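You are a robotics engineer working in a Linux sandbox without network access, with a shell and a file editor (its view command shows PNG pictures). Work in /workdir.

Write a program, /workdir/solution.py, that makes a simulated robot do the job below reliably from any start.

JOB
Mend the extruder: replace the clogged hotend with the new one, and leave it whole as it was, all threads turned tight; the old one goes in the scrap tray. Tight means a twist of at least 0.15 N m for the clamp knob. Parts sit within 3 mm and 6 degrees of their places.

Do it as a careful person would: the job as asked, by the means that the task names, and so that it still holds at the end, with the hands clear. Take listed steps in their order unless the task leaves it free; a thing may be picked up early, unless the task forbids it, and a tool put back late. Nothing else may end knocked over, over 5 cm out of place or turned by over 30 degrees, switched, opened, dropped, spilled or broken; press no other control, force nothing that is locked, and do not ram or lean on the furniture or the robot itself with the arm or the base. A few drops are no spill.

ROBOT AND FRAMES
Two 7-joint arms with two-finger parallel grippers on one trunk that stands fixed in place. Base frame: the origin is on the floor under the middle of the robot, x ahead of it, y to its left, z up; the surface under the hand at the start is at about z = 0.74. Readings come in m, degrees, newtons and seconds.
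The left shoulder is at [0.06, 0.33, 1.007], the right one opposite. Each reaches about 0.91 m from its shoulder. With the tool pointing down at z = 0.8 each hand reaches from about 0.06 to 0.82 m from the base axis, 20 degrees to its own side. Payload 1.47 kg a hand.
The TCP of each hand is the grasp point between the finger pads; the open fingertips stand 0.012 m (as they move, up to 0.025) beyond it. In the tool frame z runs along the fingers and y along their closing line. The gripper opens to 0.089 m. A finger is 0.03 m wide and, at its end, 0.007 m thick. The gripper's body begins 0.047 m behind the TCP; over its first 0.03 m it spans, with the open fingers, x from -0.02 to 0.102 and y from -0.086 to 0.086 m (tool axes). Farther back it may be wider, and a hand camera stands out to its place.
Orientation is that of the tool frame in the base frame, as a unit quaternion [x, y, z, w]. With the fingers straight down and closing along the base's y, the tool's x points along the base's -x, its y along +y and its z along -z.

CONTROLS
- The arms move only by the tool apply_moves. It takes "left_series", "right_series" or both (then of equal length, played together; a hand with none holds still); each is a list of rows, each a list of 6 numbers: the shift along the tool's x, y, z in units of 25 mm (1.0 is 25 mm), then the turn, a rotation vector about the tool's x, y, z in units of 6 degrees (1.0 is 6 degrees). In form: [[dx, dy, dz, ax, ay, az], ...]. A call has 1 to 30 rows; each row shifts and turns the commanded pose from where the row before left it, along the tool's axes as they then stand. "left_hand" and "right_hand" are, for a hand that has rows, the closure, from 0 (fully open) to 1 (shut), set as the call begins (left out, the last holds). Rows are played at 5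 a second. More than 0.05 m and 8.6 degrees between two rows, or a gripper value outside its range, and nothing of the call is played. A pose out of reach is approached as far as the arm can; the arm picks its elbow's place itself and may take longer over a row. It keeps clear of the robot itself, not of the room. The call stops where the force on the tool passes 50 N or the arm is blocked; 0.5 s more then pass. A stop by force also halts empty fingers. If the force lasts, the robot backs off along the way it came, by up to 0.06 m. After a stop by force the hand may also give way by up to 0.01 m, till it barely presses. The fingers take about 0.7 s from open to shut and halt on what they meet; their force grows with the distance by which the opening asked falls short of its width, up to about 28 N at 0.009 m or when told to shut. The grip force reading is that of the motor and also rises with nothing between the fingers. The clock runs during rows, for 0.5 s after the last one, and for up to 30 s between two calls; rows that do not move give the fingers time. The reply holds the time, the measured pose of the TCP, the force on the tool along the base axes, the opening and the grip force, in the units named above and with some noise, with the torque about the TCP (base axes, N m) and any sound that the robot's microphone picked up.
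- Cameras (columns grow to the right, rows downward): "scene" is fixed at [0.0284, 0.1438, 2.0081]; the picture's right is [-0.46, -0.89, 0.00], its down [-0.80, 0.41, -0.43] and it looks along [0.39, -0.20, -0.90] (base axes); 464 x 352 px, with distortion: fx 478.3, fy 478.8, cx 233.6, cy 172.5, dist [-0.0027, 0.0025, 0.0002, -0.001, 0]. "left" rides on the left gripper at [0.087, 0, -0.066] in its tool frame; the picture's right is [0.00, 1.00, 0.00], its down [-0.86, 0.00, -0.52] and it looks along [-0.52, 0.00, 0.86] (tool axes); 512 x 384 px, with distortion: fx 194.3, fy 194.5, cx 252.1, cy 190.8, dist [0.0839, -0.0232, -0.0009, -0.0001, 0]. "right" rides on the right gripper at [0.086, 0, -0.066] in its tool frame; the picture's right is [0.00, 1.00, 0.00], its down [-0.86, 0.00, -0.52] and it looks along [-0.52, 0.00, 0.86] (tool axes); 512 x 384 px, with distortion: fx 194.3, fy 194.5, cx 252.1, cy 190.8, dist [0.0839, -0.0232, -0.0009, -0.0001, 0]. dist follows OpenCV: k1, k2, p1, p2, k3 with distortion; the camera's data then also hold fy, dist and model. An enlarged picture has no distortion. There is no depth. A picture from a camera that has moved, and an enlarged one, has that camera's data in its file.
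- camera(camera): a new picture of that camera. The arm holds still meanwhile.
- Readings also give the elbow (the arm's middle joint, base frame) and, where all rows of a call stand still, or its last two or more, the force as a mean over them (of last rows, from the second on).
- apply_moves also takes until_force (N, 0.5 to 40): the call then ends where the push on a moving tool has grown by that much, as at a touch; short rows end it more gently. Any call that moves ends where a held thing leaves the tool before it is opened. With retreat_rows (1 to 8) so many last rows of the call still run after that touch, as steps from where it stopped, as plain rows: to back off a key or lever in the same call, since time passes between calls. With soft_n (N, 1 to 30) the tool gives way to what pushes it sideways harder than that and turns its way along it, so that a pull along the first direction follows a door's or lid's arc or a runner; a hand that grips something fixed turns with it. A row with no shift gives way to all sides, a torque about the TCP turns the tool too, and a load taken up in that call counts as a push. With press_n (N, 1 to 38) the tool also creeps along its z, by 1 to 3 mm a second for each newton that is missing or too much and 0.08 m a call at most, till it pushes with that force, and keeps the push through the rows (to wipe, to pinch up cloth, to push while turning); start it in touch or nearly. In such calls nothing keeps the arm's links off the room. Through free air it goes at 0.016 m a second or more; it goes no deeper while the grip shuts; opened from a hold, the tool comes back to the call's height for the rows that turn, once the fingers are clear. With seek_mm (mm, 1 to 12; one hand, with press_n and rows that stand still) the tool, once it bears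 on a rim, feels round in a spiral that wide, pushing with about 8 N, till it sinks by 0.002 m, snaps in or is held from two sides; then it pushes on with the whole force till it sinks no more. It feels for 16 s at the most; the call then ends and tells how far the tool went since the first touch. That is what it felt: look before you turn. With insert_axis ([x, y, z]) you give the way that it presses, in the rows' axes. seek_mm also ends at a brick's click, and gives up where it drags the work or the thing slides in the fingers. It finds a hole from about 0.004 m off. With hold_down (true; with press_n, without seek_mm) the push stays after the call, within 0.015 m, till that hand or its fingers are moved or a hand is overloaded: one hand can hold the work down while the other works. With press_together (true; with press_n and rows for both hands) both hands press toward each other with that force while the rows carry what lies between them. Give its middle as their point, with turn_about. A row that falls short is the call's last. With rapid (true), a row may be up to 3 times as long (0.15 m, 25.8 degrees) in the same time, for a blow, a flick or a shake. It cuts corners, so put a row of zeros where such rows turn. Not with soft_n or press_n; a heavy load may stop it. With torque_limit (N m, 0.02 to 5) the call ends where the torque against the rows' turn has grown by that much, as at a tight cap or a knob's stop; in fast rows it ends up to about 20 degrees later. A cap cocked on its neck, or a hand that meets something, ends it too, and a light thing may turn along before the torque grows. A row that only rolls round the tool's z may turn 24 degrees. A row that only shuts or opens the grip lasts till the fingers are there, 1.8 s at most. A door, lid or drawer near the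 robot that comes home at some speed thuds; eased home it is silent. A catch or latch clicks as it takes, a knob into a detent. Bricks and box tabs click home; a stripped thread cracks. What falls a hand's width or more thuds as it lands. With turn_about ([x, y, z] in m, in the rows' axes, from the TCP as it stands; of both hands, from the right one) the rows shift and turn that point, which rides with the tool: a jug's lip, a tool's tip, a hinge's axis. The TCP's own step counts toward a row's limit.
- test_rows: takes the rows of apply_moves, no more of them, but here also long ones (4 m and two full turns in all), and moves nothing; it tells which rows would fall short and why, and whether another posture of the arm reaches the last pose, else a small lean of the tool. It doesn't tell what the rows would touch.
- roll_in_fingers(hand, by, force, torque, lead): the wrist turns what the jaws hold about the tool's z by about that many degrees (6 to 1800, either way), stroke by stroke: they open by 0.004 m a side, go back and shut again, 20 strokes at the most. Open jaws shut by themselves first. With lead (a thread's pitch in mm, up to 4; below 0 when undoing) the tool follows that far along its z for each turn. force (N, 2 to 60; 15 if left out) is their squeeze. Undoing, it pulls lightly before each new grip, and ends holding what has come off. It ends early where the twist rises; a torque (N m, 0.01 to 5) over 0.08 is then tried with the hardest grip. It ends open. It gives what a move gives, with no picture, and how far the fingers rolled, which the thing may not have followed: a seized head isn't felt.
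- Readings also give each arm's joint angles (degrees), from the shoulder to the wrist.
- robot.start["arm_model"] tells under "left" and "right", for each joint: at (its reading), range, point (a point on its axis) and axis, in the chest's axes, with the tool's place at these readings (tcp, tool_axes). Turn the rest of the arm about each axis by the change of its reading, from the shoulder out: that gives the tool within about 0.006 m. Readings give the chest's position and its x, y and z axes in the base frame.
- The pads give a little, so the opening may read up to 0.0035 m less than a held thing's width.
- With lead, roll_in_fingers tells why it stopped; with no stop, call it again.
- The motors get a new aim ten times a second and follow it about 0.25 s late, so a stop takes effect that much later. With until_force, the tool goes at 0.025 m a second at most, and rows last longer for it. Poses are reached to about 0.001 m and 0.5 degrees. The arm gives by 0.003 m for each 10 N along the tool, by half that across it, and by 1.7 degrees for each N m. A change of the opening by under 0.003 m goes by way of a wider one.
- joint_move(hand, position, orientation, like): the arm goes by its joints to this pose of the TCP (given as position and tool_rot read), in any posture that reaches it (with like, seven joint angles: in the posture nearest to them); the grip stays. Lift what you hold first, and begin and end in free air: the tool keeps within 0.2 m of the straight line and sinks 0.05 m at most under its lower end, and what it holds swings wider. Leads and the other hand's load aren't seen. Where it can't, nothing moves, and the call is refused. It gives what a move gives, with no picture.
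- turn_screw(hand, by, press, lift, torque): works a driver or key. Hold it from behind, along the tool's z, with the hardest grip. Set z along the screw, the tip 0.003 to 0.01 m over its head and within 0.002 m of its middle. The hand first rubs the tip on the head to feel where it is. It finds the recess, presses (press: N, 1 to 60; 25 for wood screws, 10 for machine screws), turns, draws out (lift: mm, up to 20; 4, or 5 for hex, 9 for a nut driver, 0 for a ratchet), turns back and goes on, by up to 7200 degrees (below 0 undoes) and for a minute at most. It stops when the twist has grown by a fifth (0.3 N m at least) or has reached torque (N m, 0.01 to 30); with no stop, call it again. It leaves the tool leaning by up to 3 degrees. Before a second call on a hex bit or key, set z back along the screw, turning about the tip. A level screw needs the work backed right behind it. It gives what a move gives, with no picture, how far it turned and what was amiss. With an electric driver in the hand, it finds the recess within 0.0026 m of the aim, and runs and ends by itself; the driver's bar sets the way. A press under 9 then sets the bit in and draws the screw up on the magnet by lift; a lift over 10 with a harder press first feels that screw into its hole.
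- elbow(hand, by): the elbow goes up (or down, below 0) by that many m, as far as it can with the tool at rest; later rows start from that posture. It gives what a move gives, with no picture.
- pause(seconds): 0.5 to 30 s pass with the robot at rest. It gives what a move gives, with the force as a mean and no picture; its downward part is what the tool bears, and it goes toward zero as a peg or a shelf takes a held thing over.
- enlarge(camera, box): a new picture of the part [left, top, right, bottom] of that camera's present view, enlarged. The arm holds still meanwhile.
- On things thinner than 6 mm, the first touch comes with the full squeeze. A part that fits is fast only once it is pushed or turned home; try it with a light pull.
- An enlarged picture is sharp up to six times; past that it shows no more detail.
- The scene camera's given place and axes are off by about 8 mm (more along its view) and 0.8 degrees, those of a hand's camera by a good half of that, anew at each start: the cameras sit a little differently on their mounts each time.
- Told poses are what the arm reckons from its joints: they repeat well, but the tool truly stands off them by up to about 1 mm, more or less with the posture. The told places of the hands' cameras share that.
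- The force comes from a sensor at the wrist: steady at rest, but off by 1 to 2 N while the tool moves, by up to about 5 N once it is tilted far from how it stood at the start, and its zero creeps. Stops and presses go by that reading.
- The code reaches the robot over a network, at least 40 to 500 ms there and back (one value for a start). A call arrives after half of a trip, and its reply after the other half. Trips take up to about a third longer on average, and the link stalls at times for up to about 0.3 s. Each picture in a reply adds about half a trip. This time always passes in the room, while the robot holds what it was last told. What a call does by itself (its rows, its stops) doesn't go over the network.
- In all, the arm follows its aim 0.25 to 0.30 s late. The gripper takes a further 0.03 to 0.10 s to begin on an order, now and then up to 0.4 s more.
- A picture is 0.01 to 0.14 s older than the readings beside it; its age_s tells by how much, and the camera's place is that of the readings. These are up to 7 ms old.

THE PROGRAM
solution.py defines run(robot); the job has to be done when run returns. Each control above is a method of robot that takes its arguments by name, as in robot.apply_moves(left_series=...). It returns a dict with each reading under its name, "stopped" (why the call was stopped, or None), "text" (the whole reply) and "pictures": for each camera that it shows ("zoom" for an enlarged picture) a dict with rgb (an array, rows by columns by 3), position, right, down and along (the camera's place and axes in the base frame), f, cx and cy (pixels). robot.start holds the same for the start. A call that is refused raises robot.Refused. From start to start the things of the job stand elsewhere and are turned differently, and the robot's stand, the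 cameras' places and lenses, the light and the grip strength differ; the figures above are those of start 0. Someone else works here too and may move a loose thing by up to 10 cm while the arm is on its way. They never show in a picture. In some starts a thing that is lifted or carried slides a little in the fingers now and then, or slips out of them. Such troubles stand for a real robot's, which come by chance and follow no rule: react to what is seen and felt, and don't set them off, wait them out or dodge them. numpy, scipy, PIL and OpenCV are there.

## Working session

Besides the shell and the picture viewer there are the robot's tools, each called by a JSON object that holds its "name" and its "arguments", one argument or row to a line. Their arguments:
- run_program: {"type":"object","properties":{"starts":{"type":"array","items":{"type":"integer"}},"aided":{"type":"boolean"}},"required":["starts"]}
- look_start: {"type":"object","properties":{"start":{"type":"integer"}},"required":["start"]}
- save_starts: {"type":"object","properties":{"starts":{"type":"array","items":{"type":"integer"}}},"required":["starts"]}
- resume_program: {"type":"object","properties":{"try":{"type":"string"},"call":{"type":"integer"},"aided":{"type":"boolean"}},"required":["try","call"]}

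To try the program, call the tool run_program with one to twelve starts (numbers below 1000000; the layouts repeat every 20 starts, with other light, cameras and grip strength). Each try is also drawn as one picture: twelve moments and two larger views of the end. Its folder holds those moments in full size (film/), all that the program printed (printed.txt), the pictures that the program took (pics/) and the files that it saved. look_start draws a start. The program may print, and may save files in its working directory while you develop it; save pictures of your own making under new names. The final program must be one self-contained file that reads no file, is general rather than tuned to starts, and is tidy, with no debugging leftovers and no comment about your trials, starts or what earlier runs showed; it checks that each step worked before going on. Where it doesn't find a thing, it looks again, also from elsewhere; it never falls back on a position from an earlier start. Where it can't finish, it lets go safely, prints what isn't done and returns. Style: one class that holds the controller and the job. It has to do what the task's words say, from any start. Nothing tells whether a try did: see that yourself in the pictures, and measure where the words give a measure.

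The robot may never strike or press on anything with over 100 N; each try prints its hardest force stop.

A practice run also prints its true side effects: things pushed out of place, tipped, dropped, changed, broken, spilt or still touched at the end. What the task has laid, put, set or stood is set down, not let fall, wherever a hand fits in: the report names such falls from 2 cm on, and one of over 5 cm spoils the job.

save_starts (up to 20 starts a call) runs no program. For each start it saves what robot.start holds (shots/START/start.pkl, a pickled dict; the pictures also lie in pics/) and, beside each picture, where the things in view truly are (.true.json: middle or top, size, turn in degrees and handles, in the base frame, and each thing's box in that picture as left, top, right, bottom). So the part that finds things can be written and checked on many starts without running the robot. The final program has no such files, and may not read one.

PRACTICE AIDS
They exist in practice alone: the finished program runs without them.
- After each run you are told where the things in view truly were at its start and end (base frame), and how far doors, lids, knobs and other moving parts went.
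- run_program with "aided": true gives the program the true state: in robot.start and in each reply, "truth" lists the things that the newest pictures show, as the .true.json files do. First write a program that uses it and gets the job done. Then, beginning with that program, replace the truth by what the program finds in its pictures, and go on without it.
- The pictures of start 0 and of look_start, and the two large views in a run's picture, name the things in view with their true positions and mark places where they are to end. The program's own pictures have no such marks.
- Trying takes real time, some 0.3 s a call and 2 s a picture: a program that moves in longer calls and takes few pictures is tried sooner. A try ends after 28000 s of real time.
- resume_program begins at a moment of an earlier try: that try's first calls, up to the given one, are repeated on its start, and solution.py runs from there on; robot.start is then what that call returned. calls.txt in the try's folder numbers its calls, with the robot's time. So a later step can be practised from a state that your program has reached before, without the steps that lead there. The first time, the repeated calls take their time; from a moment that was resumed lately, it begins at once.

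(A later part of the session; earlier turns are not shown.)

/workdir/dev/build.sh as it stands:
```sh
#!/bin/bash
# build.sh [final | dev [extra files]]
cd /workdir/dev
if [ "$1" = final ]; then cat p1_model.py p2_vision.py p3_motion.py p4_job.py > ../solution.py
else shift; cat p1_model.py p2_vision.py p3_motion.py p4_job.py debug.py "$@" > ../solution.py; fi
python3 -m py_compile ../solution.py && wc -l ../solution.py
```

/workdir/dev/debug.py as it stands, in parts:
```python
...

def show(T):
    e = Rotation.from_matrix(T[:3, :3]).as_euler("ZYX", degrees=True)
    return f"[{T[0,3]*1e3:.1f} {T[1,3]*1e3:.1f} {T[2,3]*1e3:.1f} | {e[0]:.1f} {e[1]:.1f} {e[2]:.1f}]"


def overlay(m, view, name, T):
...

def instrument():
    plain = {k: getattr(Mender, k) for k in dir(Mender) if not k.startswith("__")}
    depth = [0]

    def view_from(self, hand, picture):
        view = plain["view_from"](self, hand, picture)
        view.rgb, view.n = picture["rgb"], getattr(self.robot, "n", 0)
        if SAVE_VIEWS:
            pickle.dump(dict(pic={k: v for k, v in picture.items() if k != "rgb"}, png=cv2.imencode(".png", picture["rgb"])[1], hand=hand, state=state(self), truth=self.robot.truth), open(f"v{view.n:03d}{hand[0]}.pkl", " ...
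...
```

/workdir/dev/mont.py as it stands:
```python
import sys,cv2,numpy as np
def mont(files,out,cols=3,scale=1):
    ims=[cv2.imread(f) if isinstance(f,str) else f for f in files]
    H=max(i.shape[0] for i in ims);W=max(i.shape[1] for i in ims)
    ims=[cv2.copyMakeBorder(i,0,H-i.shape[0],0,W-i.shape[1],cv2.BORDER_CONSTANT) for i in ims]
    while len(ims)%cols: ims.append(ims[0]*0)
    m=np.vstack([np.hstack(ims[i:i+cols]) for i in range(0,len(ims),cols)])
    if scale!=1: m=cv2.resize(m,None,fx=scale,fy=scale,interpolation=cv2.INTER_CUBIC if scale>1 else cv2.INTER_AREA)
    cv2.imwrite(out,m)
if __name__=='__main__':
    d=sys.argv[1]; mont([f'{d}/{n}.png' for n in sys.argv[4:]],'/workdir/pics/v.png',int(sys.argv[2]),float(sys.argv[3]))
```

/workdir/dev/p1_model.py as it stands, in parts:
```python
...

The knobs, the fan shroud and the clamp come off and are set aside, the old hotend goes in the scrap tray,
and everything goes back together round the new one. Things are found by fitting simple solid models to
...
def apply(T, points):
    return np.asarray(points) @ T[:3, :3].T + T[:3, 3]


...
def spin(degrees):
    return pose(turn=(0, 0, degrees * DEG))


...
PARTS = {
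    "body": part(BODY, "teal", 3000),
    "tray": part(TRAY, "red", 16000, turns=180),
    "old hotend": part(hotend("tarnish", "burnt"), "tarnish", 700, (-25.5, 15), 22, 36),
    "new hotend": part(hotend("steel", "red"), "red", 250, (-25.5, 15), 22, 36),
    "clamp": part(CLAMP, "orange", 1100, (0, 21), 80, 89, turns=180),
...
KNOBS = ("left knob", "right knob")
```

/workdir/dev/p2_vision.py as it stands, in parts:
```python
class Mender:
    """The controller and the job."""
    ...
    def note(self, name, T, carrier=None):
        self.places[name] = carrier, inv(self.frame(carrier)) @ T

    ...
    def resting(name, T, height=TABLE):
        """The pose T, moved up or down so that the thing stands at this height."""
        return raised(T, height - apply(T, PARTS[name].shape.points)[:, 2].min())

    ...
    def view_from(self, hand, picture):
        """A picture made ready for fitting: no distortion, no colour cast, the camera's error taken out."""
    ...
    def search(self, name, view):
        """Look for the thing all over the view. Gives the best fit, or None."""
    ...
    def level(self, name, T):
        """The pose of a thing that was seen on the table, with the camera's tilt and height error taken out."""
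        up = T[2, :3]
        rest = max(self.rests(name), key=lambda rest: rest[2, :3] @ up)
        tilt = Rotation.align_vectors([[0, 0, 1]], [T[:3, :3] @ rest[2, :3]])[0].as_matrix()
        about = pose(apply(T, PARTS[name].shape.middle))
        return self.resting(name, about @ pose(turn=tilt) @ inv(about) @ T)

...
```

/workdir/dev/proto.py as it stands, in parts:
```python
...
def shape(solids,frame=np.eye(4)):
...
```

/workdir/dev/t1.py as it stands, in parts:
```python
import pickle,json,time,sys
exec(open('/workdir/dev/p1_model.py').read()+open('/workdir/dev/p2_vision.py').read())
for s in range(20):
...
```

{"name": "run_program", "arguments": {
  "starts": [0,1,2,3,4,5,7,8,9,13],
  "aided": true
}}

```text
start 0: the program ran to its end; ended at 13 s after 13 calls; force stops 0; side effects: none; picture: runs/006_start0/film.png
truly, at the start (base frame, m): extruder body middle [0.459, -0.135, 0.761], turned -122.0 degrees; new hotend middle [0.489, -0.011, 0.751], turned 155.0 degrees; hotend clamp middle [0.448, -0.129, 0.765], turned -122.0 degrees; fan shroud middle [0.43, -0.117, 0.766], turned -122.0 degrees; clamp knob middle [0.463, -0.104, 0.787], turned -122.0 degrees; clamp knob middle [0.433, -0.153, 0.787], turned -122.0 degrees; clogged hotend middle [0.425, -0.114, 0.759], turned -122.0 degrees; scrap top [0.525, 0.13, 0.744], turned -90.0 degrees; scrap tray middle [0.525, 0.13, 0.754], turned -90.0 degrees; plug-in relay middle [0.516, 0.275, 0.764], turned -90.0 degrees; leaflet middle [0.78, -0.218, 0.873], turned -87.0 degrees; blade fuse middle [0.516, 0.32, 0.759], turned -90.0 degrees; terminal plug middle [0.564, 0.294, 0.759], turned -90.0 degrees; parts stand middle [0.54, 0.32, 0.748], turned -90.0 degrees;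 blade fuse middle [0.516, 0.365, 0.759], turned -90.0 degrees
truly, at the end (base frame, m): extruder body middle [0.459, -0.135, 0.761], turned -122.0 degrees; new hotend middle [0.489, -0.011, 0.751], turned 155.0 degrees; hotend clamp middle [0.448, -0.129, 0.765], turned -122.0 degrees; fan shroud middle [0.43, -0.117, 0.766], turned -122.0 degrees; clamp knob middle [0.463, -0.104, 0.787], turned -122.0 degrees; clamp knob middle [0.433, -0.153, 0.787], turned -122.0 degrees; clogged hotend middle [0.425, -0.114, 0.759], turned -122.0 degrees; scrap top [0.525, 0.13, 0.744], turned -90.0 degrees; scrap tray middle [0.525, 0.13, 0.754], turned -90.0 degrees; plug-in relay middle [0.516, 0.275, 0.764], turned -90.0 degrees; terminal plug middle [0.564, 0.294, 0.759], turned -90.0 degrees; blade fuse middle [0.516, 0.365, 0.759], turned -90.0 degrees; blade fuse middle [0.516, 0.32, 0.759], turned -90.0 degrees; leaflet middle [0.78, -0.218, 0.873], turned -87.0 degrees; parts stand middle [0.54, 0.32, 0.748], turned -90.0 degrees; thumb nut middle [0.661, 0.29, 0.751], turned 90.0 degrees
  #7 t5 apply {'left_series': 12} p[350.2, 419.9, 1049.7] j7 -123.9 F[-0.3, 0.1, 0.0] Tz[0.0, -0.04, 0.0] gap89.0/0.0  
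       off aim [ 0.2 -0.1 -0.3] [-0.05  0.1  -0.01]
  #8 t8 apply {'rapid': True, 'right_series': 13} p[488.8, -10.4, 858.1] j7 97.8 F[0.0, 0.1, 0.2] Tz[-0.01, 0.01, 0.0] gap89.0/0.0  
       off aim [-0.2  0.6  0.1] [ 0.16  0.01 -0.15]
  #11 t12 apply {'right_series': 11} p[489.6, -10.7, 858.3] j7 -31.2 F[0.1, 0.2, -0.3] Tz[-0.03, 0.02, 0.0] gap89.0/0.0  
       off aim [0.6 0.3 0.3] [ 0.15  0.21 -0.17]

start 1: the program ran to its end; ended at 11 s after 13 calls; force stops 0; side effects: none; picture: runs/006_start1/film.png
truly, at the start (base frame, m): extruder body middle [0.633, -0.284, 0.761], turned -160.0 degrees; new hotend middle [0.562, -0.152, 0.751], turned -151.0 degrees; hotend clamp middle [0.629, -0.272, 0.765], turned -160.0 degrees; fan shroud middle [0.622, -0.252, 0.766], turned -160.0 degrees; clamp knob middle [0.656, -0.262, 0.787], turned -160.0 degrees; clamp knob middle [0.602, -0.282, 0.787], turned -160.0 degrees; clogged hotend middle [0.62, -0.246, 0.759], turned -160.0 degrees; scrap top [0.575, 0.03, 0.744], turned -90.0 degrees; scrap tray middle [0.575, 0.03, 0.754], turned -90.0 degrees; plug-in relay middle [0.566, 0.175, 0.764], turned -90.0 degrees; blade fuse middle [0.566, 0.22, 0.759], turned -90.0 degrees; terminal plug middle [0.614, 0.194, 0.759], turned -90.0 degrees; parts stand middle [0.59, 0.22, 0.748], turned -90.0 degrees; blade fuse middle [0.566, 0.265, 0.759], turned -90.0 degrees; terminal plug middle [0.614, 0.246, 0.759], turned -90.0 degrees
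truly, at the end (base frame, m): extruder body middle [0.633, -0.284, 0.761], turned -160.0 degrees; new hotend middle [0.562, -0.152, 0.751], turned -151.0 degrees; hotend clamp middle [0.629, -0.272, 0.765], turned -160.0 degrees; fan shroud middle [0.622, -0.252, 0.766], turned -160.0 degrees; clamp knob middle [0.656, -0.262, 0.787], turned -160.0 degrees; clamp knob middle [0.602, -0.282, 0.787], turned -160.0 degrees; clogged hotend middle [0.62, -0.246, 0.759], turned -160.0 degrees; scrap top [0.575, 0.03, 0.744], turned -90.0 degrees; scrap tray middle [0.575, 0.03, 0.754], turned -90.0 degrees; leaflet middle [0.887, -0.151, 0.873], turned -84.0 degrees; plug-in relay middle [0.566, 0.175, 0.764], turned -90.0 degrees; terminal plug middle [0.614, 0.194, 0.759], turned -90.0 degrees; blade fuse middle [0.566, 0.22, 0.759], turned -90.0 degrees; thumb nut middle [0.711, 0.19, 0.751], turned 90.0 degrees; parts stand middle [0.59, 0.22, 0.748], turned -90.0 degrees; blade fuse middle [0.566, 0.265, 0.759], turned -90.0 degrees
  #7 t5 apply {'left_series': 16} p[350.2, 420.1, 1050.3] j7 -133.0 F[0.0, 0.2, -0.1] Tz[-0.03, 0.0, -0.01] gap88.8/0.0  
       off aim [0.2 0.1 0.3] [-0.16  0.05 -0.01]
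  #8 t8 apply {'rapid': True, 'right_series': 13} p[561.2, -151.5, 856.9] j7 142.0 F[0.3, 0.3, 0.3] Tz[-0.05, 0.04, -0.02] gap88.8/0.0  
       off aim [-0.8  0.5 -1.1] [-0.31  0.19 -0.07]
  #11 t11 apply {'right_series': 11} p[561.8, -152.6, 857.6] j7 14.6 F[0.2, 0.1, -0.1] Tz[0.0, 0.02, 0.0] gap88.8/0.0  
       off aim [-0.2 -0.6 -0.4] [0.22 0.08 0.1 ]

start 2: the program ran to its end; ended at 12 s after 13 calls; force stops 0; side effects: none; picture: runs/006_start2/film.png
truly, at the start (base frame, m): extruder body middle [0.657, -0.17, 0.761], turned -97.0 degrees; new hotend middle [0.633, -0.023, 0.751], turned 54.0 degrees; hotend clamp middle [0.644, -0.169, 0.765], turned -97.0 degrees; fan shroud middle [0.623, -0.166, 0.766], turned -97.0 degrees; clamp knob middle [0.648, -0.14, 0.787], turned -97.0 degrees; clamp knob middle [0.641, -0.197, 0.787], turned -97.0 degrees; clogged hotend middle [0.617, -0.165, 0.759], turned -97.0 degrees; scrap top [0.575, 0.13, 0.744], turned -90.0 degrees; scrap tray middle [0.575, 0.13, 0.754], turned -90.0 degrees; plug-in relay middle [0.566, 0.275, 0.764], turned -90.0 degrees; blade fuse middle [0.566, 0.32, 0.759], turned -90.0 degrees; terminal plug middle [0.614, 0.294, 0.759], turned -90.0 degrees; parts stand middle [0.59, 0.32, 0.748], turned -90.0 degrees; blade fuse middle [0.566, 0.365, 0.759], turned -90.0 degrees; terminal plug middle [0.614, 0.346, 0.759], turned -90.0 degrees; thumb nut middle [0.711, 0.29, 0.751], turned 90.0 degrees
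truly, at the end (base frame, m): extruder body middle [0.657, -0.17, 0.761], turned -97.0 degrees; new hotend middle [0.633, -0.023, 0.751], turned 54.0 degrees; hotend clamp middle [0.644, -0.169, 0.765], turned -97.0 degrees; fan shroud middle [0.623, -0.166, 0.766], turned -97.0 degrees; clamp knob middle [0.648, -0.14, 0.787], turned -97.0 degrees; clamp knob middle [0.641, -0.197, 0.787], turned -97.0 degrees; clogged hotend middle [0.617, -0.165, 0.759], turned -97.0 degrees; scrap top [0.575, 0.13, 0.744], turned -90.0 degrees; scrap tray middle [0.575, 0.13, 0.754], turned -90.0 degrees; leaflet middle [0.877, -0.053, 0.873], turned -77.0 degrees; plug-in relay middle [0.566, 0.275, 0.764], turned -90.0 degrees; terminal plug middle [0.614, 0.294, 0.759], turned -90.0 degrees; thumb nut middle [0.711, 0.29, 0.751], turned 90.0 degrees; blade fuse middle [0.566, 0.32, 0.759], turned -90.0 degrees; blade fuse middle [0.566, 0.365, 0.759], turned -90.0 degrees; parts stand middle [0.59, 0.32, 0.748], turned -90.0 degrees
  #7 t4 apply {'left_series': 12} p[349.5, 420.1, 1049.9] j7 -122.5 F[-0.1, 0.0, -0.1] Tz[0.01, -0.01, 0.01] gap88.9/0.0  
       off aim [-0.5  0.1 -0.1] [-0.15 -0.21 -0.01]
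  #8 t8 apply {'rapid': True, 'right_series': 14} p[632.6, -23.1, 858.2] j7 101.0 F[-0.6, 0.3, 0.2] Tz[-0.05, -0.1, 0.0] gap88.9/0.0  
       off aim [-0.4 -0.1  0.2] [0.08 0.08 0.12]
  #11 t11 apply {'right_series': 11} p[632.8, -23.8, 857.9] j7 -32.2 F[-0.6, 0.3, 0.2] Tz[-0.05, -0.1, 0.0] gap88.9/0.0  
       off aim [-0.2 -0.8 -0.1] [-0.1  -0.05 -0.02]

start 3: the program ran to its end; ended at 18 s after 13 calls; force stops 0; side effects: none; picture: runs/006_start3/film.png
truly, at the start (base frame, m): extruder body middle [0.559, -0.193, 0.761], turned -153.0 degrees; new hotend middle [0.467, -0.035, 0.751], turned -97.0 degrees; hotend clamp middle [0.553, -0.182, 0.765], turned -153.0 degrees; fan shroud middle [0.544, -0.163, 0.766], turned -153.0 degrees; clamp knob middle [0.579, -0.168, 0.787], turned -153.0 degrees; clamp knob middle [0.528, -0.195, 0.787], turned -153.0 degrees; clogged hotend middle [0.541, -0.157, 0.759], turned -153.0 degrees; scrap top [0.44, 0.083, 0.744], turned -57.0 degrees; scrap tray middle [0.44, 0.083, 0.754], turned -57.0 degrees; plug-in relay middle [0.516, 0.325, 0.764], turned -90.0 degrees
truly, at the end (base frame, m): extruder body middle [0.559, -0.193, 0.761], turned -153.0 degrees; new hotend middle [0.467, -0.035, 0.751], turned -97.0 degrees; hotend clamp middle [0.553, -0.182, 0.765], turned -153.0 degrees; fan shroud middle [0.544, -0.163, 0.766], turned -153.0 degrees; clamp knob middle [0.579, -0.168, 0.787], turned -153.0 degrees; clamp knob middle [0.528, -0.195, 0.787], turned -153.0 degrees; clogged hotend middle [0.541, -0.157, 0.759], turned -153.0 degrees; scrap top [0.44, 0.083, 0.744], turned -57.0 degrees; scrap tray middle [0.44, 0.083, 0.754], turned -57.0 degrees; blade fuse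 middle [0.516, 0.415, 0.759], turned -90.0 degrees; blade fuse middle [0.516, 0.37, 0.759], turned -90.0 degrees; plug-in relay middle [0.516, 0.325, 0.764], turned -90.0 degrees; leaflet middle [0.82, -0.098, 0.873], turned -97.0 degrees; terminal plug middle [0.564, 0.396, 0.759], turned -90.0 degrees; parts stand middle [0.54, 0.37, 0.748], turned -90.0 degrees; terminal plug middle [0.564, 0.344, 0.759], turned -90.0 degrees
  #7 t8 apply {'left_series': 14} p[350.8, 420.2, 1050.6] j7 -128.7 F[0.0, -0.6, -0.1] Tz[0.09, 0.0, 0.0] gap88.9/0.0  
       off aim [0.8 0.2 0.6] [ 0.05 -0.1  -0.37]
  #8 t12 apply {'rapid': True, 'right_series': 15} p[466.6, -35.2, 857.7] j7 98.4 F[-0.1, -0.2, 0.2] Tz[0.02, -0.01, 0.0] gap88.9/0.0  
       off aim [-0.4 -0.2 -0.3] [ 0.08  0.09 -0.1 ]
  #11 t16 apply {'right_series': 11} p[466.7, -35.0, 858.0] j7 -30.4 F[0.3, -0.2, -0.1] Tz[0.03, 0.06, 0.01] gap88.9/0.0  
       off aim [-0.3 -0.   0. ] [-0.15 -0.21  0.12]

start 4: the program ran to its end; ended at 13 s after 13 calls; force stops 0; side effects: none; picture: runs/006_start4/film.png
truly, at the start (base frame, m): extruder body middle [0.628, -0.088, 0.761], turned -19.0 degrees; new hotend middle [0.415, -0.01, 0.751], turned 65.0 degrees; hotend clamp middle [0.624, -0.1, 0.765], turned -19.0 degrees; fan shroud middle [0.617, -0.12, 0.766], turned -19.0 degrees; clamp knob middle [0.596, -0.09, 0.787], turned -19.0 degrees; clamp knob middle [0.651, -0.109, 0.787], turned -19.0 degrees; clogged hotend middle [0.615, -0.126, 0.759], turned -19.0 degrees; scrap top [0.525, 0.18, 0.744], turned -90.0 degrees; scrap tray middle [0.525, 0.18, 0.754], turned -90.0 degrees; plug-in relay middle [0.516, 0.325, 0.764], turned -90.0 degrees; terminal plug middle [0.564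, 0.344, 0.759], turned -90.0 degrees; blade fuse middle [0.516, 0.37, 0.759], turned -90.0 degrees; parts stand middle [0.54, 0.37, 0.748], turned -90.0 degrees; terminal plug middle [0.564, 0.396, 0.759], turned -90.0 degrees; blade fuse middle [0.516, 0.415, 0.759], turned -90.0 degrees; thumb nut middle [0.661, 0.34, 0.751], turned 90.0 degrees
truly, at the end (base frame, m): extruder body middle [0.628, -0.088, 0.761], turned -19.0 degrees; new hotend middle [0.415, -0.01, 0.751], turned 65.0 degrees; hotend clamp middle [0.624, -0.1, 0.765], turned -19.0 degrees; fan shroud middle [0.617, -0.12, 0.766], turned -19.0 degrees; clamp knob middle [0.596, -0.09, 0.787], turned -19.0 degrees; clamp knob middle [0.651, -0.109, 0.787], turned -19.0 degrees; clogged hotend middle [0.615, -0.126, 0.759], turned -19.0 degrees; scrap top [0.525, 0.18, 0.744], turned -90.0 degrees; scrap tray middle [0.525, 0.18, 0.754], turned -90.0 degrees; blade fuse middle [0.516, 0.415, 0.759], turned -90.0 degrees; blade fuse middle [0.516, 0.37, 0.759], turned -90.0 degrees; plug-in relay middle [0.516, 0.325, 0.764], turned -90.0 degrees; terminal plug middle [0.564, 0.396, 0.759], turned -90.0 degrees; parts stand middle [0.54, 0.37, 0.748], turned -90.0 degrees; terminal plug middle [0.564, 0.344, 0.759], turned -90.0 degrees; thumb nut middle [0.655, 0.41, 0.751], turned 90.0 degrees
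  #7 t4 apply {'rapid': True, 'left_series': 10} p[349.6, 419.9, 1050.3] j7 -102.3 F[0.1, -0.2, 0.2] Tz[0.02, 0.01, -0.01] gap88.9/0.0  
       off aim [-0.4 -0.1  0.3] [0.26 0.01 0.14]
  #8 t9 apply {'rapid': True, 'right_series': 19} p[415.6, -10.0, 858.2] j7 127.2 F[0.3, -0.5, 0.1] Tz[0.08, 0.04, 0.0] gap88.9/0.0  
       off aim [0.6 0.  0.2] [-0.18  0.14 -0.1 ]
  #11 t12 apply {'right_series': 11} p[415.2, -10.2, 858.2] j7 -3.6 F[-0.1, -0.5, 0.5] Tz[0.08, -0.02, 0.0] gap88.9/0.0  
       off aim [ 0.2 -0.2  0.2] [ 0.02 -0.26  0.07]

start 5: the program ran to its end; ended at 17 s after 13 calls; force stops 0; side effects: none; picture: runs/006_start5/film.png
truly, at the start (base frame, m): extruder body middle [0.531, -0.161, 0.761], turned -127.0 degrees; new hotend middle [0.576, 0.057, 0.751], turned -29.0 degrees; hotend clamp middle [0.522, -0.154, 0.765], turned -127.0 degrees; fan shroud middle [0.504, -0.141, 0.766], turned -127.0 degrees; clamp knob middle [0.539, -0.131, 0.787], turned -127.0 degrees; clamp knob middle [0.504, -0.177, 0.787], turned -127.0 degrees; clogged hotend middle [0.5, -0.137, 0.759], turned -127.0 degrees; scrap top [0.525, 0.18, 0.744], turned -90.0 degrees; scrap tray middle [0.525, 0.18, 0.754], turned -90.0 degrees; plug-in relay middle [0.516, 0.325, 0.764], turned -90.0 degrees; terminal plug middle [0.564, 0.344, 0.759], turned -90.0 degrees; blade fuse middle [0.516, 0.37, 0.759], turned -90.0 degrees; parts stand middle [0.54, 0.37, 0.748], turned -90.0 degrees; terminal plug middle [0.564, 0.396, 0.759], turned -90.0 degrees; thumb nut middle [0.661, 0.34, 0.751], turned 90.0 degrees; blade fuse middle [0.516, 0.415, 0.759], turned -90.0 degrees
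truly, at the end (base frame, m): extruder body middle [0.531, -0.161, 0.761], turned -127.0 degrees; new hotend middle [0.576, 0.057, 0.751], turned -29.0 degrees; hotend clamp middle [0.522, -0.154, 0.765], turned -127.0 degrees; fan shroud middle [0.504, -0.141, 0.766], turned -127.0 degrees; clamp knob middle [0.539, -0.131, 0.787], turned -127.0 degrees; clamp knob middle [0.504, -0.177, 0.787], turned -127.0 degrees; clogged hotend middle [0.5, -0.137, 0.759], turned -127.0 degrees; scrap top [0.525, 0.18, 0.744], turned -90.0 degrees; scrap tray middle [0.525, 0.18, 0.754], turned -90.0 degrees; plug-in relay middle [0.516, 0.325, 0.764], turned -90.0 degrees; leaflet middle [0.821, -0.119, 0.873], turned -103.0 degrees; terminal plug middle [0.564, 0.344, 0.759], turned -90.0 degrees; thumb nut middle [0.661, 0.34, 0.751], turned 90.0 degrees; blade fuse middle [0.516, 0.415, 0.759], turned -90.0 degrees; blade fuse middle [0.516, 0.37, 0.759], turned -90.0 degrees; parts stand middle [0.54, 0.37, 0.748], turned -90.0 degrees
  #7 t7 apply {'left_series': 13} p[349.5, 420.6, 1049.8] j7 -130.4 F[0.1, -0.2, 0.4] Tz[0.03, 0.02, 0.0] gap88.8/0.0  
       off aim [-0.5  0.6 -0.2] [ 0.    0.   -0.01]
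  #8 t12 apply {'rapid': True, 'right_series': 19} p[575.9, 57.0, 858.4] j7 118.0 F[0.1, -0.4, 0.1] Tz[0.04, 0.01, 0.01] gap88.8/0.0  
       off aim [-0.1  0.   0.4] [-0.07 -0.25  0.02]
  #11 t16 apply {'right_series': 11} p[575.6, 57.2, 858.0] j7 -12.0 F[0.1, -0.2, -0.1] Tz[0.01, 0.02, 0.01] gap88.8/0.0  
       off aim [-0.4  0.2  0. ] [ 0.16 -0.3   0.  ]

start 7: the program ran to its end; ended at 18 s after 13 calls; force stops 0; side effects: none; picture: runs/006_start7/film.png
truly, at the start (base frame, m): extruder body middle [0.623, -0.154, 0.761], turned -27.0 degrees; new hotend middle [0.666, 0.0, 0.751], turned 166.0 degrees; hotend clamp middle [0.618, -0.166, 0.765], turned -27.0 degrees; fan shroud middle [0.608, -0.185, 0.766], turned -27.0 degrees; clamp knob middle [0.592, -0.153, 0.787], turned -27.0 degrees; clamp knob middle [0.644, -0.179, 0.787], turned -27.0 degrees; clogged hotend middle [0.605, -0.19, 0.759], turned -27.0 degrees; scrap top [0.575, 0.18, 0.744], turned -90.0 degrees; scrap tray middle [0.575, 0.18, 0.754], turned -90.0 degrees; plug-in relay middle [0.566, 0.325, 0.764], turned -90.0 degrees; blade fuse middle [0.566, 0.37, 0.759], turned -90.0 degrees
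truly, at the end (base frame, m): extruder body middle [0.623, -0.154, 0.761], turned -27.0 degrees; new hotend middle [0.666, 0.0, 0.751], turned 166.0 degrees; hotend clamp middle [0.618, -0.166, 0.765], turned -27.0 degrees; fan shroud middle [0.608, -0.185, 0.766], turned -27.0 degrees; clamp knob middle [0.592, -0.153, 0.787], turned -27.0 degrees; clamp knob middle [0.644, -0.179, 0.787], turned -27.0 degrees; scrap top [0.575, 0.18, 0.744], turned -90.0 degrees; leaflet middle [0.811, -0.038, 0.873], turned -90.0 degrees; scrap tray middle [0.575, 0.18, 0.754], turned -90.0 degrees; plug-in relay middle [0.566, 0.325, 0.764], turned -90.0 degrees; blade fuse middle [0.566, 0.415, 0.759], turned -90.0 degrees; thumb nut middle [0.711, 0.34, 0.751], turned 90.0 degrees; blade fuse middle [0.566, 0.37, 0.759], turned -90.0 degrees; terminal plug middle [0.614, 0.344, 0.759], turned -90.0 degrees; terminal plug middle [0.614, 0.396, 0.759], turned -90.0 degrees; parts stand middle [0.59, 0.37, 0.748], turned -90.0 degrees
  #7 t7 apply {'left_series': 13} p[350.2, 419.8, 1050.2] j7 -126.2 F[0.0, 0.0, -0.1] Tz[0.0, 0.0, 0.0] gap88.7/0.0  
       off aim [ 0.2 -0.2  0.2] [-0.26 -0.01 -0.01]
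  #8 t12 apply {'rapid': True, 'right_series': 20} p[659.6, -3.9, 858.2] j7 115.4 F[0.1, -0.8, 0.2] Tz[0.11, 0.01, 0.01] gap88.7/0.0  
       off aim [-0.23 -0.54  0.2 ] [ 0.    0.16 -0.27]
  #11 t17 apply {'right_series': 11} p[659.4, -3.1, 858.5] j7 -15.7 F[-0.6, -0.1, 0.2] Tz[0.02, -0.09, 0.0] gap88.7/0.0  
       off aim [-0.43  0.26  0.5 ] [-0.15  0.06 -0.05]

start 8: the program ran to its end; ended at 14 s after 13 calls; force stops 0; side effects: none; picture: runs/006_start8/film.png
truly, at the start (base frame, m): extruder body middle [0.684, -0.086, 0.761], turned -109.0 degrees; new hotend middle [0.555, -0.057, 0.751], turned 130.0 degrees; hotend clamp middle [0.672, -0.082, 0.765], turned -109.0 degrees; fan shroud middle [0.652, -0.075, 0.766], turned -109.0 degrees; clamp knob middle [0.682, -0.054, 0.787], turned -109.0 degrees; clamp knob middle [0.663, -0.109, 0.787], turned -109.0 degrees; clogged hotend middle [0.647, -0.073, 0.759], turned -109.0 degrees; scrap top [0.622, 0.107, 0.744], turned 131.0 degrees; plug-in relay middle [0.566, 0.275, 0.764], turned -90.0 degrees; blade fuse middle [0.566, 0.32, 0.759], turned -90.0 degrees; terminal plug middle [0.614, 0.294, 0.759], turned -90.0 degrees; blade fuse middle [0.566, 0.365, 0.759], turned -90.0 degrees; parts stand middle [0.59, 0.32, 0.748], turned -90.0 degrees; terminal plug middle [0.614, 0.346, 0.759], turned -90.0 degrees; scrap tray middle [0.622, 0.107, 0.754], turned 131.0 degrees; thumb nut middle [0.711, 0.29, 0.751], turned 90.0 degrees
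truly, at the end (base frame, m): extruder body middle [0.684, -0.086, 0.761], turned -109.0 degrees; new hotend middle [0.555, -0.057, 0.751], turned 130.0 degrees; hotend clamp middle [0.672, -0.082, 0.765], turned -109.0 degrees; fan shroud middle [0.652, -0.075, 0.766], turned -109.0 degrees; clamp knob middle [0.682, -0.054, 0.787], turned -109.0 degrees; clamp knob middle [0.663, -0.109, 0.787], turned -109.0 degrees; clogged hotend middle [0.647, -0.073, 0.759], turned -109.0 degrees; scrap top [0.622, 0.107, 0.744], turned 131.0 degrees; scrap tray middle [0.622, 0.107, 0.754], turned 131.0 degrees; leaflet middle [0.883, -0.066, 0.873], turned -83.0 degrees; plug-in relay middle [0.566, 0.275, 0.764], turned -90.0 degrees; blade fuse middle [0.566, 0.365, 0.759], turned -90.0 degrees; terminal plug middle [0.614, 0.294, 0.759], turned -90.0 degrees; blade fuse middle [0.566, 0.32, 0.759], turned -90.0 degrees; thumb nut middle [0.711, 0.29, 0.751], turned 90.0 degrees; parts stand middle [0.59, 0.32, 0.748], turned -90.0 degrees
  #7 t5 apply {'rapid': True, 'left_series': 10} p[350.3, 420.3, 1050.5] j7 -105.4 F[0.5, -0.5, 0.1] Tz[0.08, 0.06, 0.0] gap88.8/0.0  
       off aim [0.3 0.3 0.5] [-0.26 -0.01 -0.01]
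  #8 t10 apply {'rapid': True, 'right_series': 20} p[555.2, -56.8, 858.3] j7 110.5 F[-0.1, -0.2, 0.1] Tz[0.04, -0.01, 0.01] gap88.8/0.0  
       off aim [0.2 0.2 0.3] [-0.16  0.16  0.15]
  #11 t13 apply {'right_series': 11} p[555.6, -56.5, 858.2] j7 -20.8 F[0.1, 0.0, -0.1] Tz[0.0, 0.02, 0.0] gap88.8/0.0  
       off aim [0.6 0.5 0.2] [-0.16 -0.2  -0.21]

start 9: the program ran to its end; ended at 10 s after 13 calls; force stops 0; side effects: none; picture: runs/006_start9/film.png
truly, at the start (base frame, m): extruder body middle [0.719, -0.132, 0.761], turned -89.0 degrees; new hotend middle [0.661, 0.019, 0.751], turned 148.0 degrees; hotend clamp middle [0.707, -0.133, 0.765], turned -89.0 degrees; fan shroud middle [0.685, -0.133, 0.766], turned -89.0 degrees; clamp knob middle [0.706, -0.104, 0.787], turned -89.0 degrees; clamp knob middle [0.707, -0.162, 0.787], turned -89.0 degrees; clogged hotend middle [0.679, -0.133, 0.759], turned -89.0 degrees; scrap top [0.675, 0.18, 0.744], turned -90.0 degrees; scrap tray middle [0.675, 0.18, 0.754], turned -90.0 degrees; plug-in relay middle [0.666, 0.325, 0.764], turned -90.0 degrees; blade fuse middle [0.666, 0.37, 0.759], turned -90.0 degrees; terminal plug middle [0.714, 0.344, 0.759], turned -90.0 degrees; blade fuse middle [0.666, 0.415, 0.759], turned -90.0 degrees; parts stand middle [0.69, 0.37, 0.748], turned -90.0 degrees
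truly, at the end (base frame, m): extruder body middle [0.719, -0.132, 0.761], turned -89.0 degrees; new hotend middle [0.661, 0.019, 0.751], turned 148.0 degrees; hotend clamp middle [0.707, -0.133, 0.765], turned -89.0 degrees; fan shroud middle [0.685, -0.133, 0.766], turned -89.0 degrees; clamp knob middle [0.706, -0.104, 0.787], turned -89.0 degrees; clamp knob middle [0.707, -0.162, 0.787], turned -89.0 degrees; clogged hotend middle [0.679, -0.133, 0.759], turned -89.0 degrees; scrap top [0.675, 0.18, 0.744], turned -90.0 degrees; scrap tray middle [0.675, 0.18, 0.754], turned -90.0 degrees; leaflet middle [0.958, 0.035, 0.873], turned -73.0 degrees; plug-in relay middle [0.666, 0.325, 0.764], turned -90.0 degrees; terminal plug middle [0.714, 0.344, 0.759], turned -90.0 degrees; blade fuse middle [0.666, 0.37, 0.759], turned -90.0 degrees; parts stand middle [0.69, 0.37, 0.748], turned -90.0 degrees; thumb nut middle [0.811, 0.34, 0.751], turned 90.0 degrees; terminal plug middle [0.714, 0.396, 0.759], turned -90.0 degrees
  #7 t4 apply {'rapid': True, 'left_series': 11} p[349.8, 419.9, 1050.3] j7 -124.7 F[0.1, 0.0, -0.3] Tz[0.01, 0.01, -0.01] gap89.0/0.0  
       off aim [-0.2 -0.1  0.3] [-0.21  0.15 -0.01]
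  #8 t7 apply {'rapid': True, 'right_series': 15} p[650.0, 13.0, 857.6] j7 103.9 F[-0.1, 0.3, 0.2] Tz[-0.04, -0.01, 0.0] gap89.0/0.0  
       off aim [-0.64  0.02 -0.4 ] [0.16 0.   0.02]
  #11 t10 apply {'right_series': 11} p[649.8, 12.7, 858.0] j7 -31.3 F[0.0, 0.2, -0.1] Tz[-0.02, 0.0, 0.01] gap89.0/0.0  
       off aim [-0.84 -0.28  0.  ] [0.1  0.05 0.17]

start 13: the program ran to its end; ended at 11 s after 13 calls; force stops 0; side effects: none; picture: runs/006_start13/film.png
truly, at the start (base frame, m): extruder body middle [0.701, -0.083, 0.761], turned -74.0 degrees; new hotend middle [0.513, -0.061, 0.751], turned 150.0 degrees; hotend clamp middle [0.689, -0.087, 0.765], turned -74.0 degrees; fan shroud middle [0.669, -0.093, 0.766], turned -74.0 degrees; clamp knob middle [0.681, -0.059, 0.787], turned -74.0 degrees; clamp knob middle [0.697, -0.115, 0.787], turned -74.0 degrees; clogged hotend middle [0.663, -0.095, 0.759], turned -74.0 degrees; scrap top [0.625, 0.18, 0.744], turned -90.0 degrees; scrap tray middle [0.625, 0.18, 0.754], turned -90.0 degrees; plug-in relay middle [0.616, 0.325, 0.764], turned -90.0 degrees; blade fuse middle [0.616, 0.37, 0.759], turned -90.0 degrees; terminal plug middle [0.664, 0.344, 0.759], turned -90.0 degrees; parts stand middle [0.64, 0.37, 0.748], turned -90.0 degrees; blade fuse middle [0.616, 0.415, 0.759], turned -90.0 degrees; terminal plug middle [0.664, 0.396, 0.759], turned -90.0 degrees
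truly, at the end (base frame, m): extruder body middle [0.701, -0.083, 0.761], turned -74.0 degrees; new hotend middle [0.513, -0.061, 0.751], turned 150.0 degrees; hotend clamp middle [0.689, -0.087, 0.765], turned -74.0 degrees; fan shroud middle [0.669, -0.093, 0.766], turned -74.0 degrees; clamp knob middle [0.681, -0.059, 0.787], turned -74.0 degrees; clamp knob middle [0.697, -0.115, 0.787], turned -74.0 degrees; clogged hotend middle [0.663, -0.095, 0.759], turned -74.0 degrees; scrap top [0.625, 0.18, 0.744], turned -90.0 degrees; scrap tray middle [0.625, 0.18, 0.754], turned -90.0 degrees; blade fuse middle [0.616, 0.415, 0.759], turned -90.0 degrees; blade fuse middle [0.616, 0.37, 0.759], turned -90.0 degrees; plug-in relay middle [0.616, 0.325, 0.764], turned -90.0 degrees; leaflet middle [0.914, -0.156, 0.873], turned -91.0 degrees; parts stand middle [0.64, 0.37, 0.748], turned -90.0 degrees; terminal plug middle [0.664, 0.396, 0.759], turned -90.0 degrees; terminal plug middle [0.664, 0.344, 0.759], turned -90.0 degrees
  #7 t3 apply {'rapid': True, 'left_series': 10} p[350.3, 420.2, 1049.1] j7 -116.9 F[0.0, -0.1, 0.1] Tz[0.03, -0.01, 0.0] gap88.8/0.0  
       off aim [ 0.3  0.2 -0.9] [-0.1  -0.05 -0.01]
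  #8 t8 apply {'rapid': True, 'right_series': 20} p[513.0, -61.0, 858.3] j7 115.8 F[-0.1, -0.1, 0.2] Tz[0.01, -0.03, 0.0] gap88.8/0.0  
       off aim [0.  0.  0.3] [ 0.08  0.08 -0.05]
  #11 t11 apply {'right_series': 11} p[513.1, -61.1, 858.2] j7 -18.1 F[-0.1, 0.2, 0.1] Tz[-0.03, -0.02, 0.0] gap88.8/0.0  
       off aim [ 0.1 -0.1  0.2] [-0.1  -0.05 -0.03]
```

```bash
cd /workdir; for d in runs/006_start*; do echo $d $(ls --time-style=full-iso -l $d/v001r.pkl $d/v013*.pkl $d/film.png $d/solution.py | awk '{print substr($7,1,8)}'); done; ls runs/006_start0; cat runs/006_start0/calls.txt | cut -c1-150 | head -20
cat > dev/off.py <<'EOF'
import pickle,json,time,sys,glob,os
src=lambda *f:''.join(open('/workdir/dev/'+x).read() for x in f)
exec(src('p1_model.py','p2_vision.py','p3_motion.py','p4_job.py'))
_d=src('debug.py'); exec(_d[_d.index('def show'):_d.index('def instrument')])
sys.path.insert(0,'/workdir/dev')
from mont import mont
def load(path):
    d=pickle.load(open(path,'rb'))
    m=Mender.__new__(Mender); m.__dict__.update(d['state'])
    for h in m.mount: pass
    pic=dict(d['pic'],rgb=cv2.imdecode(d['png'],1))
    v=m.view_from(d['hand'],pic); v.rgb=pic['rgb']
    return m,v,d['truth']
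def true_pose(truth,name):
    tn={'body':'extruder body','tray':'scrap tray','new hotend':'new hotend','old hotend':'clogged hotend','clamp':'hotend clamp','shroud':'fan shroud'}[name]
    t=[t for t in truth if t['name']==tn]
    if not t: return None
    t=t[0]; T=spin(t['yaw']+90); P=PARTS[name].shape.points
    T[:3,3]=np.array(t['centre'])-apply(T,PARTS[name].shape.middle)
    return T
def err(name,T,true):
    if true is None: return 'no truth'
    per=PARTS[name].turns; mid=PARTS[name].shape.middle
    ya=(np.degrees(np.arctan2(T[1,0],T[0,0])-np.arctan2(true[1,0],true[0,0]))+per/2)%per-per/2
    return f'{norm((apply(T,mid)-apply(true,mid))[:2])*1000:3.0f}mm{ya:4.0f}'
EOF
cat > dev/t2.py <<'EOF'
exec(open('/workdir/dev/off.py').read())
ims=[]
for d in sorted(glob.glob('/workdir/runs/006_start*'),key=lambda s:int(s.split('start')[1])):
    for k in (3,6,9,12):
        f=glob.glob(f'{d}/v{k:03d}*.pkl')[0]
        m,v,truth=load(f); ims.append(v.rgb[...,::-1])
mont(ims[:24],'/workdir/pics/v.png',6,0.5)
EOF
python3 dev/t2.py
```

```text
runs/006_start0 00:00:00 18:23:21 18:23:23 18:23:36
runs/006_start1 00:00:00 18:22:54 18:22:56 18:23:09
runs/006_start13 00:00:00 18:22:21 18:22:24 18:22:39
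runs/006_start2 00:00:00 18:23:24 18:23:26 18:23:37
runs/006_start3 00:00:00 18:22:57 18:22:59 18:23:17
runs/006_start4 00:00:00 18:22:21 18:22:25 18:22:42
runs/006_start5 00:00:00 18:22:22 18:22:25 18:22:44
runs/006_start7 00:00:00 18:22:28 18:22:30 18:22:49
runs/006_start8 00:00:00 18:22:55 18:22:57 18:23:13
runs/006_start9 00:00:00 18:22:58 18:23:00 18:23:13
calls.txt
film
film.png
pics
printed.txt
solution.py
v000l.pkl
v000r.pkl
v001r.pkl
v002r.pkl
v003r.pkl
v004l.pkl
v005l.pkl
v006l.pkl
v009r.pkl
v010r.pkl
v012r.pkl
v013r.pkl
1 0.2 s enlarge
2 0.5 s enlarge
3 0.8 s enlarge
4 1.1 s enlarge
5 1.5 s enlarge
6 1.8 s enlarge
7 5.0 s apply_moves
8 8.3 s apply_moves
9 8.6 s enlarge
10 8.9 s camera
11 11.9 s apply_moves
12 12.1 s enlarge
13 12.4 s camera
```

View /workdir/pics/v.png

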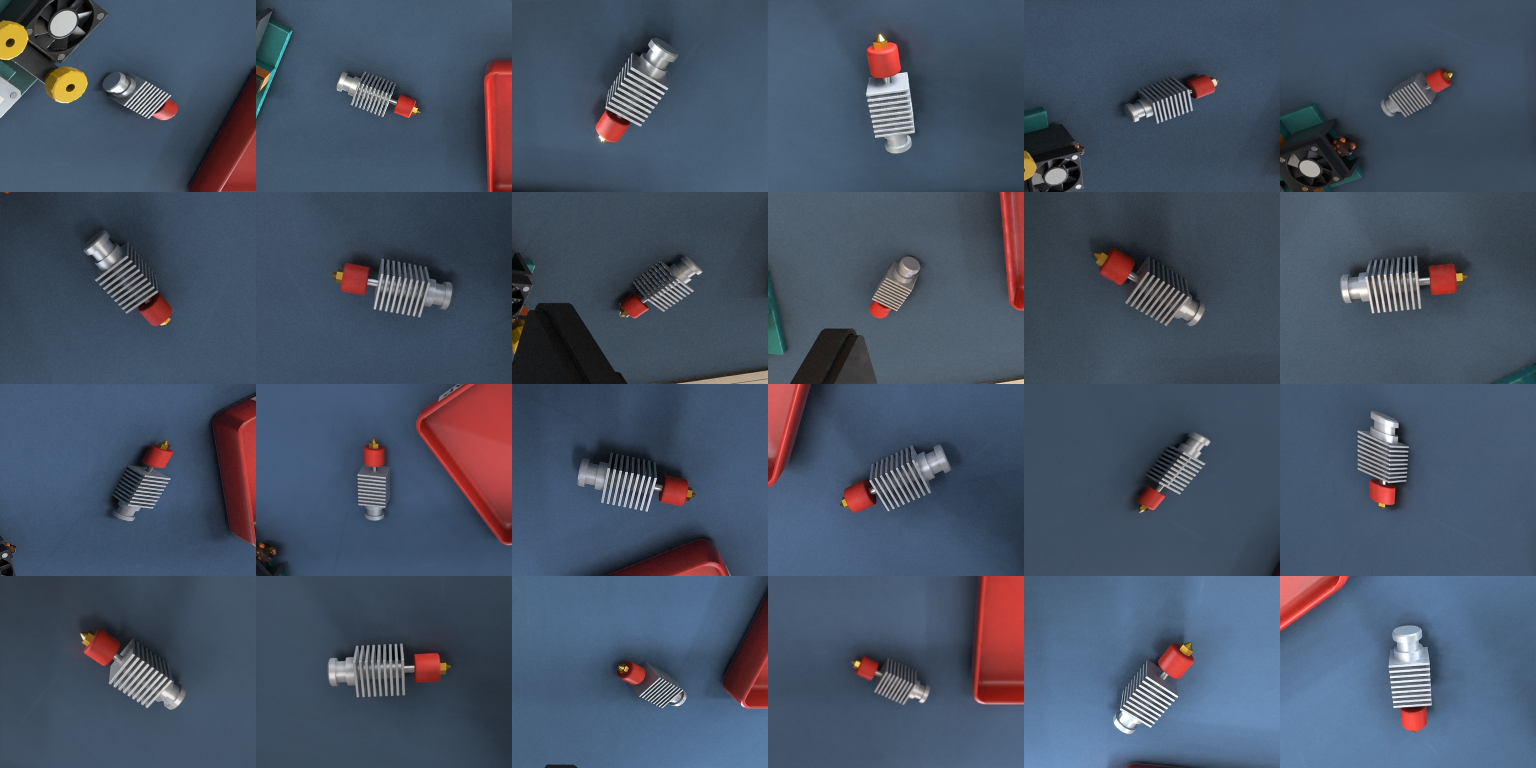

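```bash
cd /workdir
cat > dev/t2.py <<'EOF'
exec(open('/workdir/dev/off.py').read())
ims=[]
which={'b':(('body',1),('body',4)),'t':(('tray',2),('tray',5)),'n':(('new hotend',3),('new hotend',6),('new hotend',9),('new hotend',12))}[sys.argv[1]]
for d in sorted(glob.glob('/workdir/runs/006_start*'),key=lambda s:int(s.split('start')[1])):
    out=d.split('start')[1].rjust(2); t=time.time()
    truth0=pickle.load(open(f'{d}/v000l.pkl','rb'))['truth'] or sum((pickle.load(open(f,'rb'))['truth'] for f in glob.glob(f'{d}/v00[1-6]*.pkl')),[])
    for name,k in which:
        m,v,truth=load(glob.glob(f'{d}/v{k:03d}*.pkl')[0])
        for n in ('old hotend','clamp','shroud')+KNOBS: m.places[n]=('body',PARTS[n].seat)
        if name!='body':
            m.note('body',m.resting('body',true_pose(truth0,'body')))
            if name!='tray': m.note('tray',m.resting('tray',true_pose(truth0,'tray')))
        f=m.search(name,v)
        if f is None: out+=' |         -          '; ims.append(v.rgb[...,::-1]); continue
        out+=f' | {err(name,m.level(name,f.T),true_pose(truth0,name))} {f.edge:.2f} {f.cover:.2f}'
        ims.append(overlay(m,v,name,f.T))
    print(out,f'{time.time()-t:.1f}s')
mont(ims[:24],'/workdir/pics/v.png',6,0.6)
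EOF
python3 dev/t2.py b; python3 dev/t2.py t; python3 dev/t2.py n
```

```text
 0 |   5mm   0 0.77 0.82 |   2mm   1 0.81 0.83 1.7s
 1 |   6mm  -0 0.75 0.72 |  10mm   0 0.82 0.82 2.8s
 2 |   2mm   0 0.80 0.74 |   3mm   0 0.86 0.79 1.9s
 3 |   4mm   0 0.78 0.78 |   6mm   1 0.86 0.84 1.1s
 4 |         -           |   4mm  -0 0.88 0.84 2.7s
 5 |  12mm  -1 0.84 0.83 |         -           1.4s
 7 |   5mm   1 0.84 0.81 |   2mm   1 0.77 0.75 3.1s
 8 |         -           |   1mm   1 0.85 0.78 3.1s
 9 |   5mm  -0 0.79 0.76 |         -           2.7s
13 |         -           |         -           5.2s
 0 |  12mm  -0 0.83 0.87 |   1mm   0 0.80 0.86 0.8s
 1 |  19mm   1 0.85 0.86 |  11mm   0 0.85 0.90 0.7s
 2 |  14mm   0 0.84 0.82 |   4mm  -0 0.80 0.90 0.7s
 3 |  12mm  -1 0.93 0.87 |   6mm   0 0.70 0.94 0.8s
 4 |  20mm  -0 0.88 0.76 |   5mm  -0 0.80 0.93 0.8s
 5 |  20mm   0 0.91 0.86 |   6mm  -0 0.87 0.90 0.8s
 7 |  17mm  -0 0.88 0.83 |   6mm   0 0.89 0.86 0.8s
 8 |  18mm   0 0.82 0.81 |   4mm   0 0.88 0.91 0.8s
 9 |  20mm  -0 0.88 0.83 |   7mm  -1 0.73 0.89 0.8s
13 |  14mm  -1 0.86 0.67 |   2mm  -0 0.80 0.65 0.7s
 0 |   5mm  -0 0.70 0.70 |   5mm   1 0.77 0.69 |   5mm  -0 0.94 0.77 |   6mm  -1 0.59 0.67 1.3s
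 1 |         -           |   8mm  -1 0.68 0.74 |   2mm   1 0.65 0.68 |   8mm  -1 0.86 0.70 1.1s
 2 |   6mm   1 0.82 0.62 |   2mm   0 0.68 0.80 |         -           |   7mm   1 0.83 0.63 1.2s
 3 |         -           |   7mm   1 0.70 0.76 |         -           |         -           1.2s
 4 |   6mm  -0 0.74 0.60 |   4mm   0 0.75 0.77 |   4mm  -0 0.85 0.68 |   1mm   0 0.80 0.73 1.3s
 5 |  16mm   1 0.69 0.65 |   5mm   0 0.90 0.74 |  13mm   0 0.94 0.71 |  10mm   0 0.64 0.77 1.3s
 7 |         -           |         -           |         -           |   9mm  -1 0.65 0.71 1.7s
 8 |  10mm   0 0.68 0.69 |         -           |  10mm   0 0.90 0.66 |         -           1.2s
 9 |         -           |   6mm  -0 0.81 0.68 |   5mm  -0 0.64 0.75 |         -           1.2s
13 |   6mm   1 0.71 0.68 |   7mm  -0 0.86 0.68 |   7mm  -1 0.93 0.72 |   2mm  -1 0.71 0.66 1.1s
```

```bash
cd /workdir; cat > dev/t3.py <<'EOF'
exec(open('/workdir/dev/off.py').read())
ims=[]
name=sys.argv[1]
for sk in sys.argv[2:]:
    s,k=map(int,sk.split(':')); d=f'/workdir/runs/006_start{s}'
    truth0=pickle.load(open(f'{d}/v000l.pkl','rb'))['truth'] or sum((pickle.load(open(f,'rb'))['truth'] for f in glob.glob(f'{d}/v00[1-6]*.pkl')),[])
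    m,v,truth=load(glob.glob(f'{d}/v{k:03d}*.pkl')[0])
    for n in ('old hotend','clamp','shroud')+KNOBS: m.places[n]=('body',PARTS[n].seat)
    if name!='body':
        m.note('body',m.resting('body',true_pose(truth0,'body')))
        if name!='tray': m.note('tray',m.resting('tray',true_pose(truth0,'tray')))
    fits=[]
    def fit(n,view,guess,*a,**k):
        r=Mender.fit(m,n,view,guess,*a,**k); fits.append(r)
        print('   ',sk,'guess',err(name,guess,true_pose(truth0,name)),'->',err(name,r.T,true_pose(truth0,name)),f'z{r.T[2,3]:.4f} {r.edge:.2f} {r.cover:.2f}'); return r
    m.fit=fit
    m.search(name,v)
    print(sk,len(fits))
    ims.append(overlay(m,v,name,max(fits,key=lambda f:f.edge+f.cover).T) if fits else v.rgb[...,::-1])
mont(ims,'/workdir/pics/v.png',3,1)
EOF
python3 dev/t3.py "new hotend" 1:3 2:9 3:3 3:9 3:12 7:9 8:12 9:12 0:12
```

```text
1:3 0
2:9 0
3:3 0
    3:9 guess   6mm   7 ->   7mm  11 z0.7261 0.46 0.52
3:9 1
    3:12 guess   3mm  -5 ->   4mm  -6 z0.7309 0.42 0.60
3:12 1
    7:9 guess 120mm-148 -> 117mm-156 z0.7309 0.14 0.36
    7:9 guess 108mm-160 -> 105mm-153 z0.7328 0.15 0.61
    7:9 guess 120mm-136 -> 116mm-139 z0.7306 0.27 0.64
    7:9 guess 130mm-172 -> 126mm-174 z0.7307 0.20 0.12
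    7:9 guess  77mm -16 ->  77mm -10 z0.7312 0.05 0.77
7:9 5
8:12 0
9:12 0
    0:12 guess   7mm  -5 ->   6mm  -1 z0.7360 0.59 0.67
0:12 1
```

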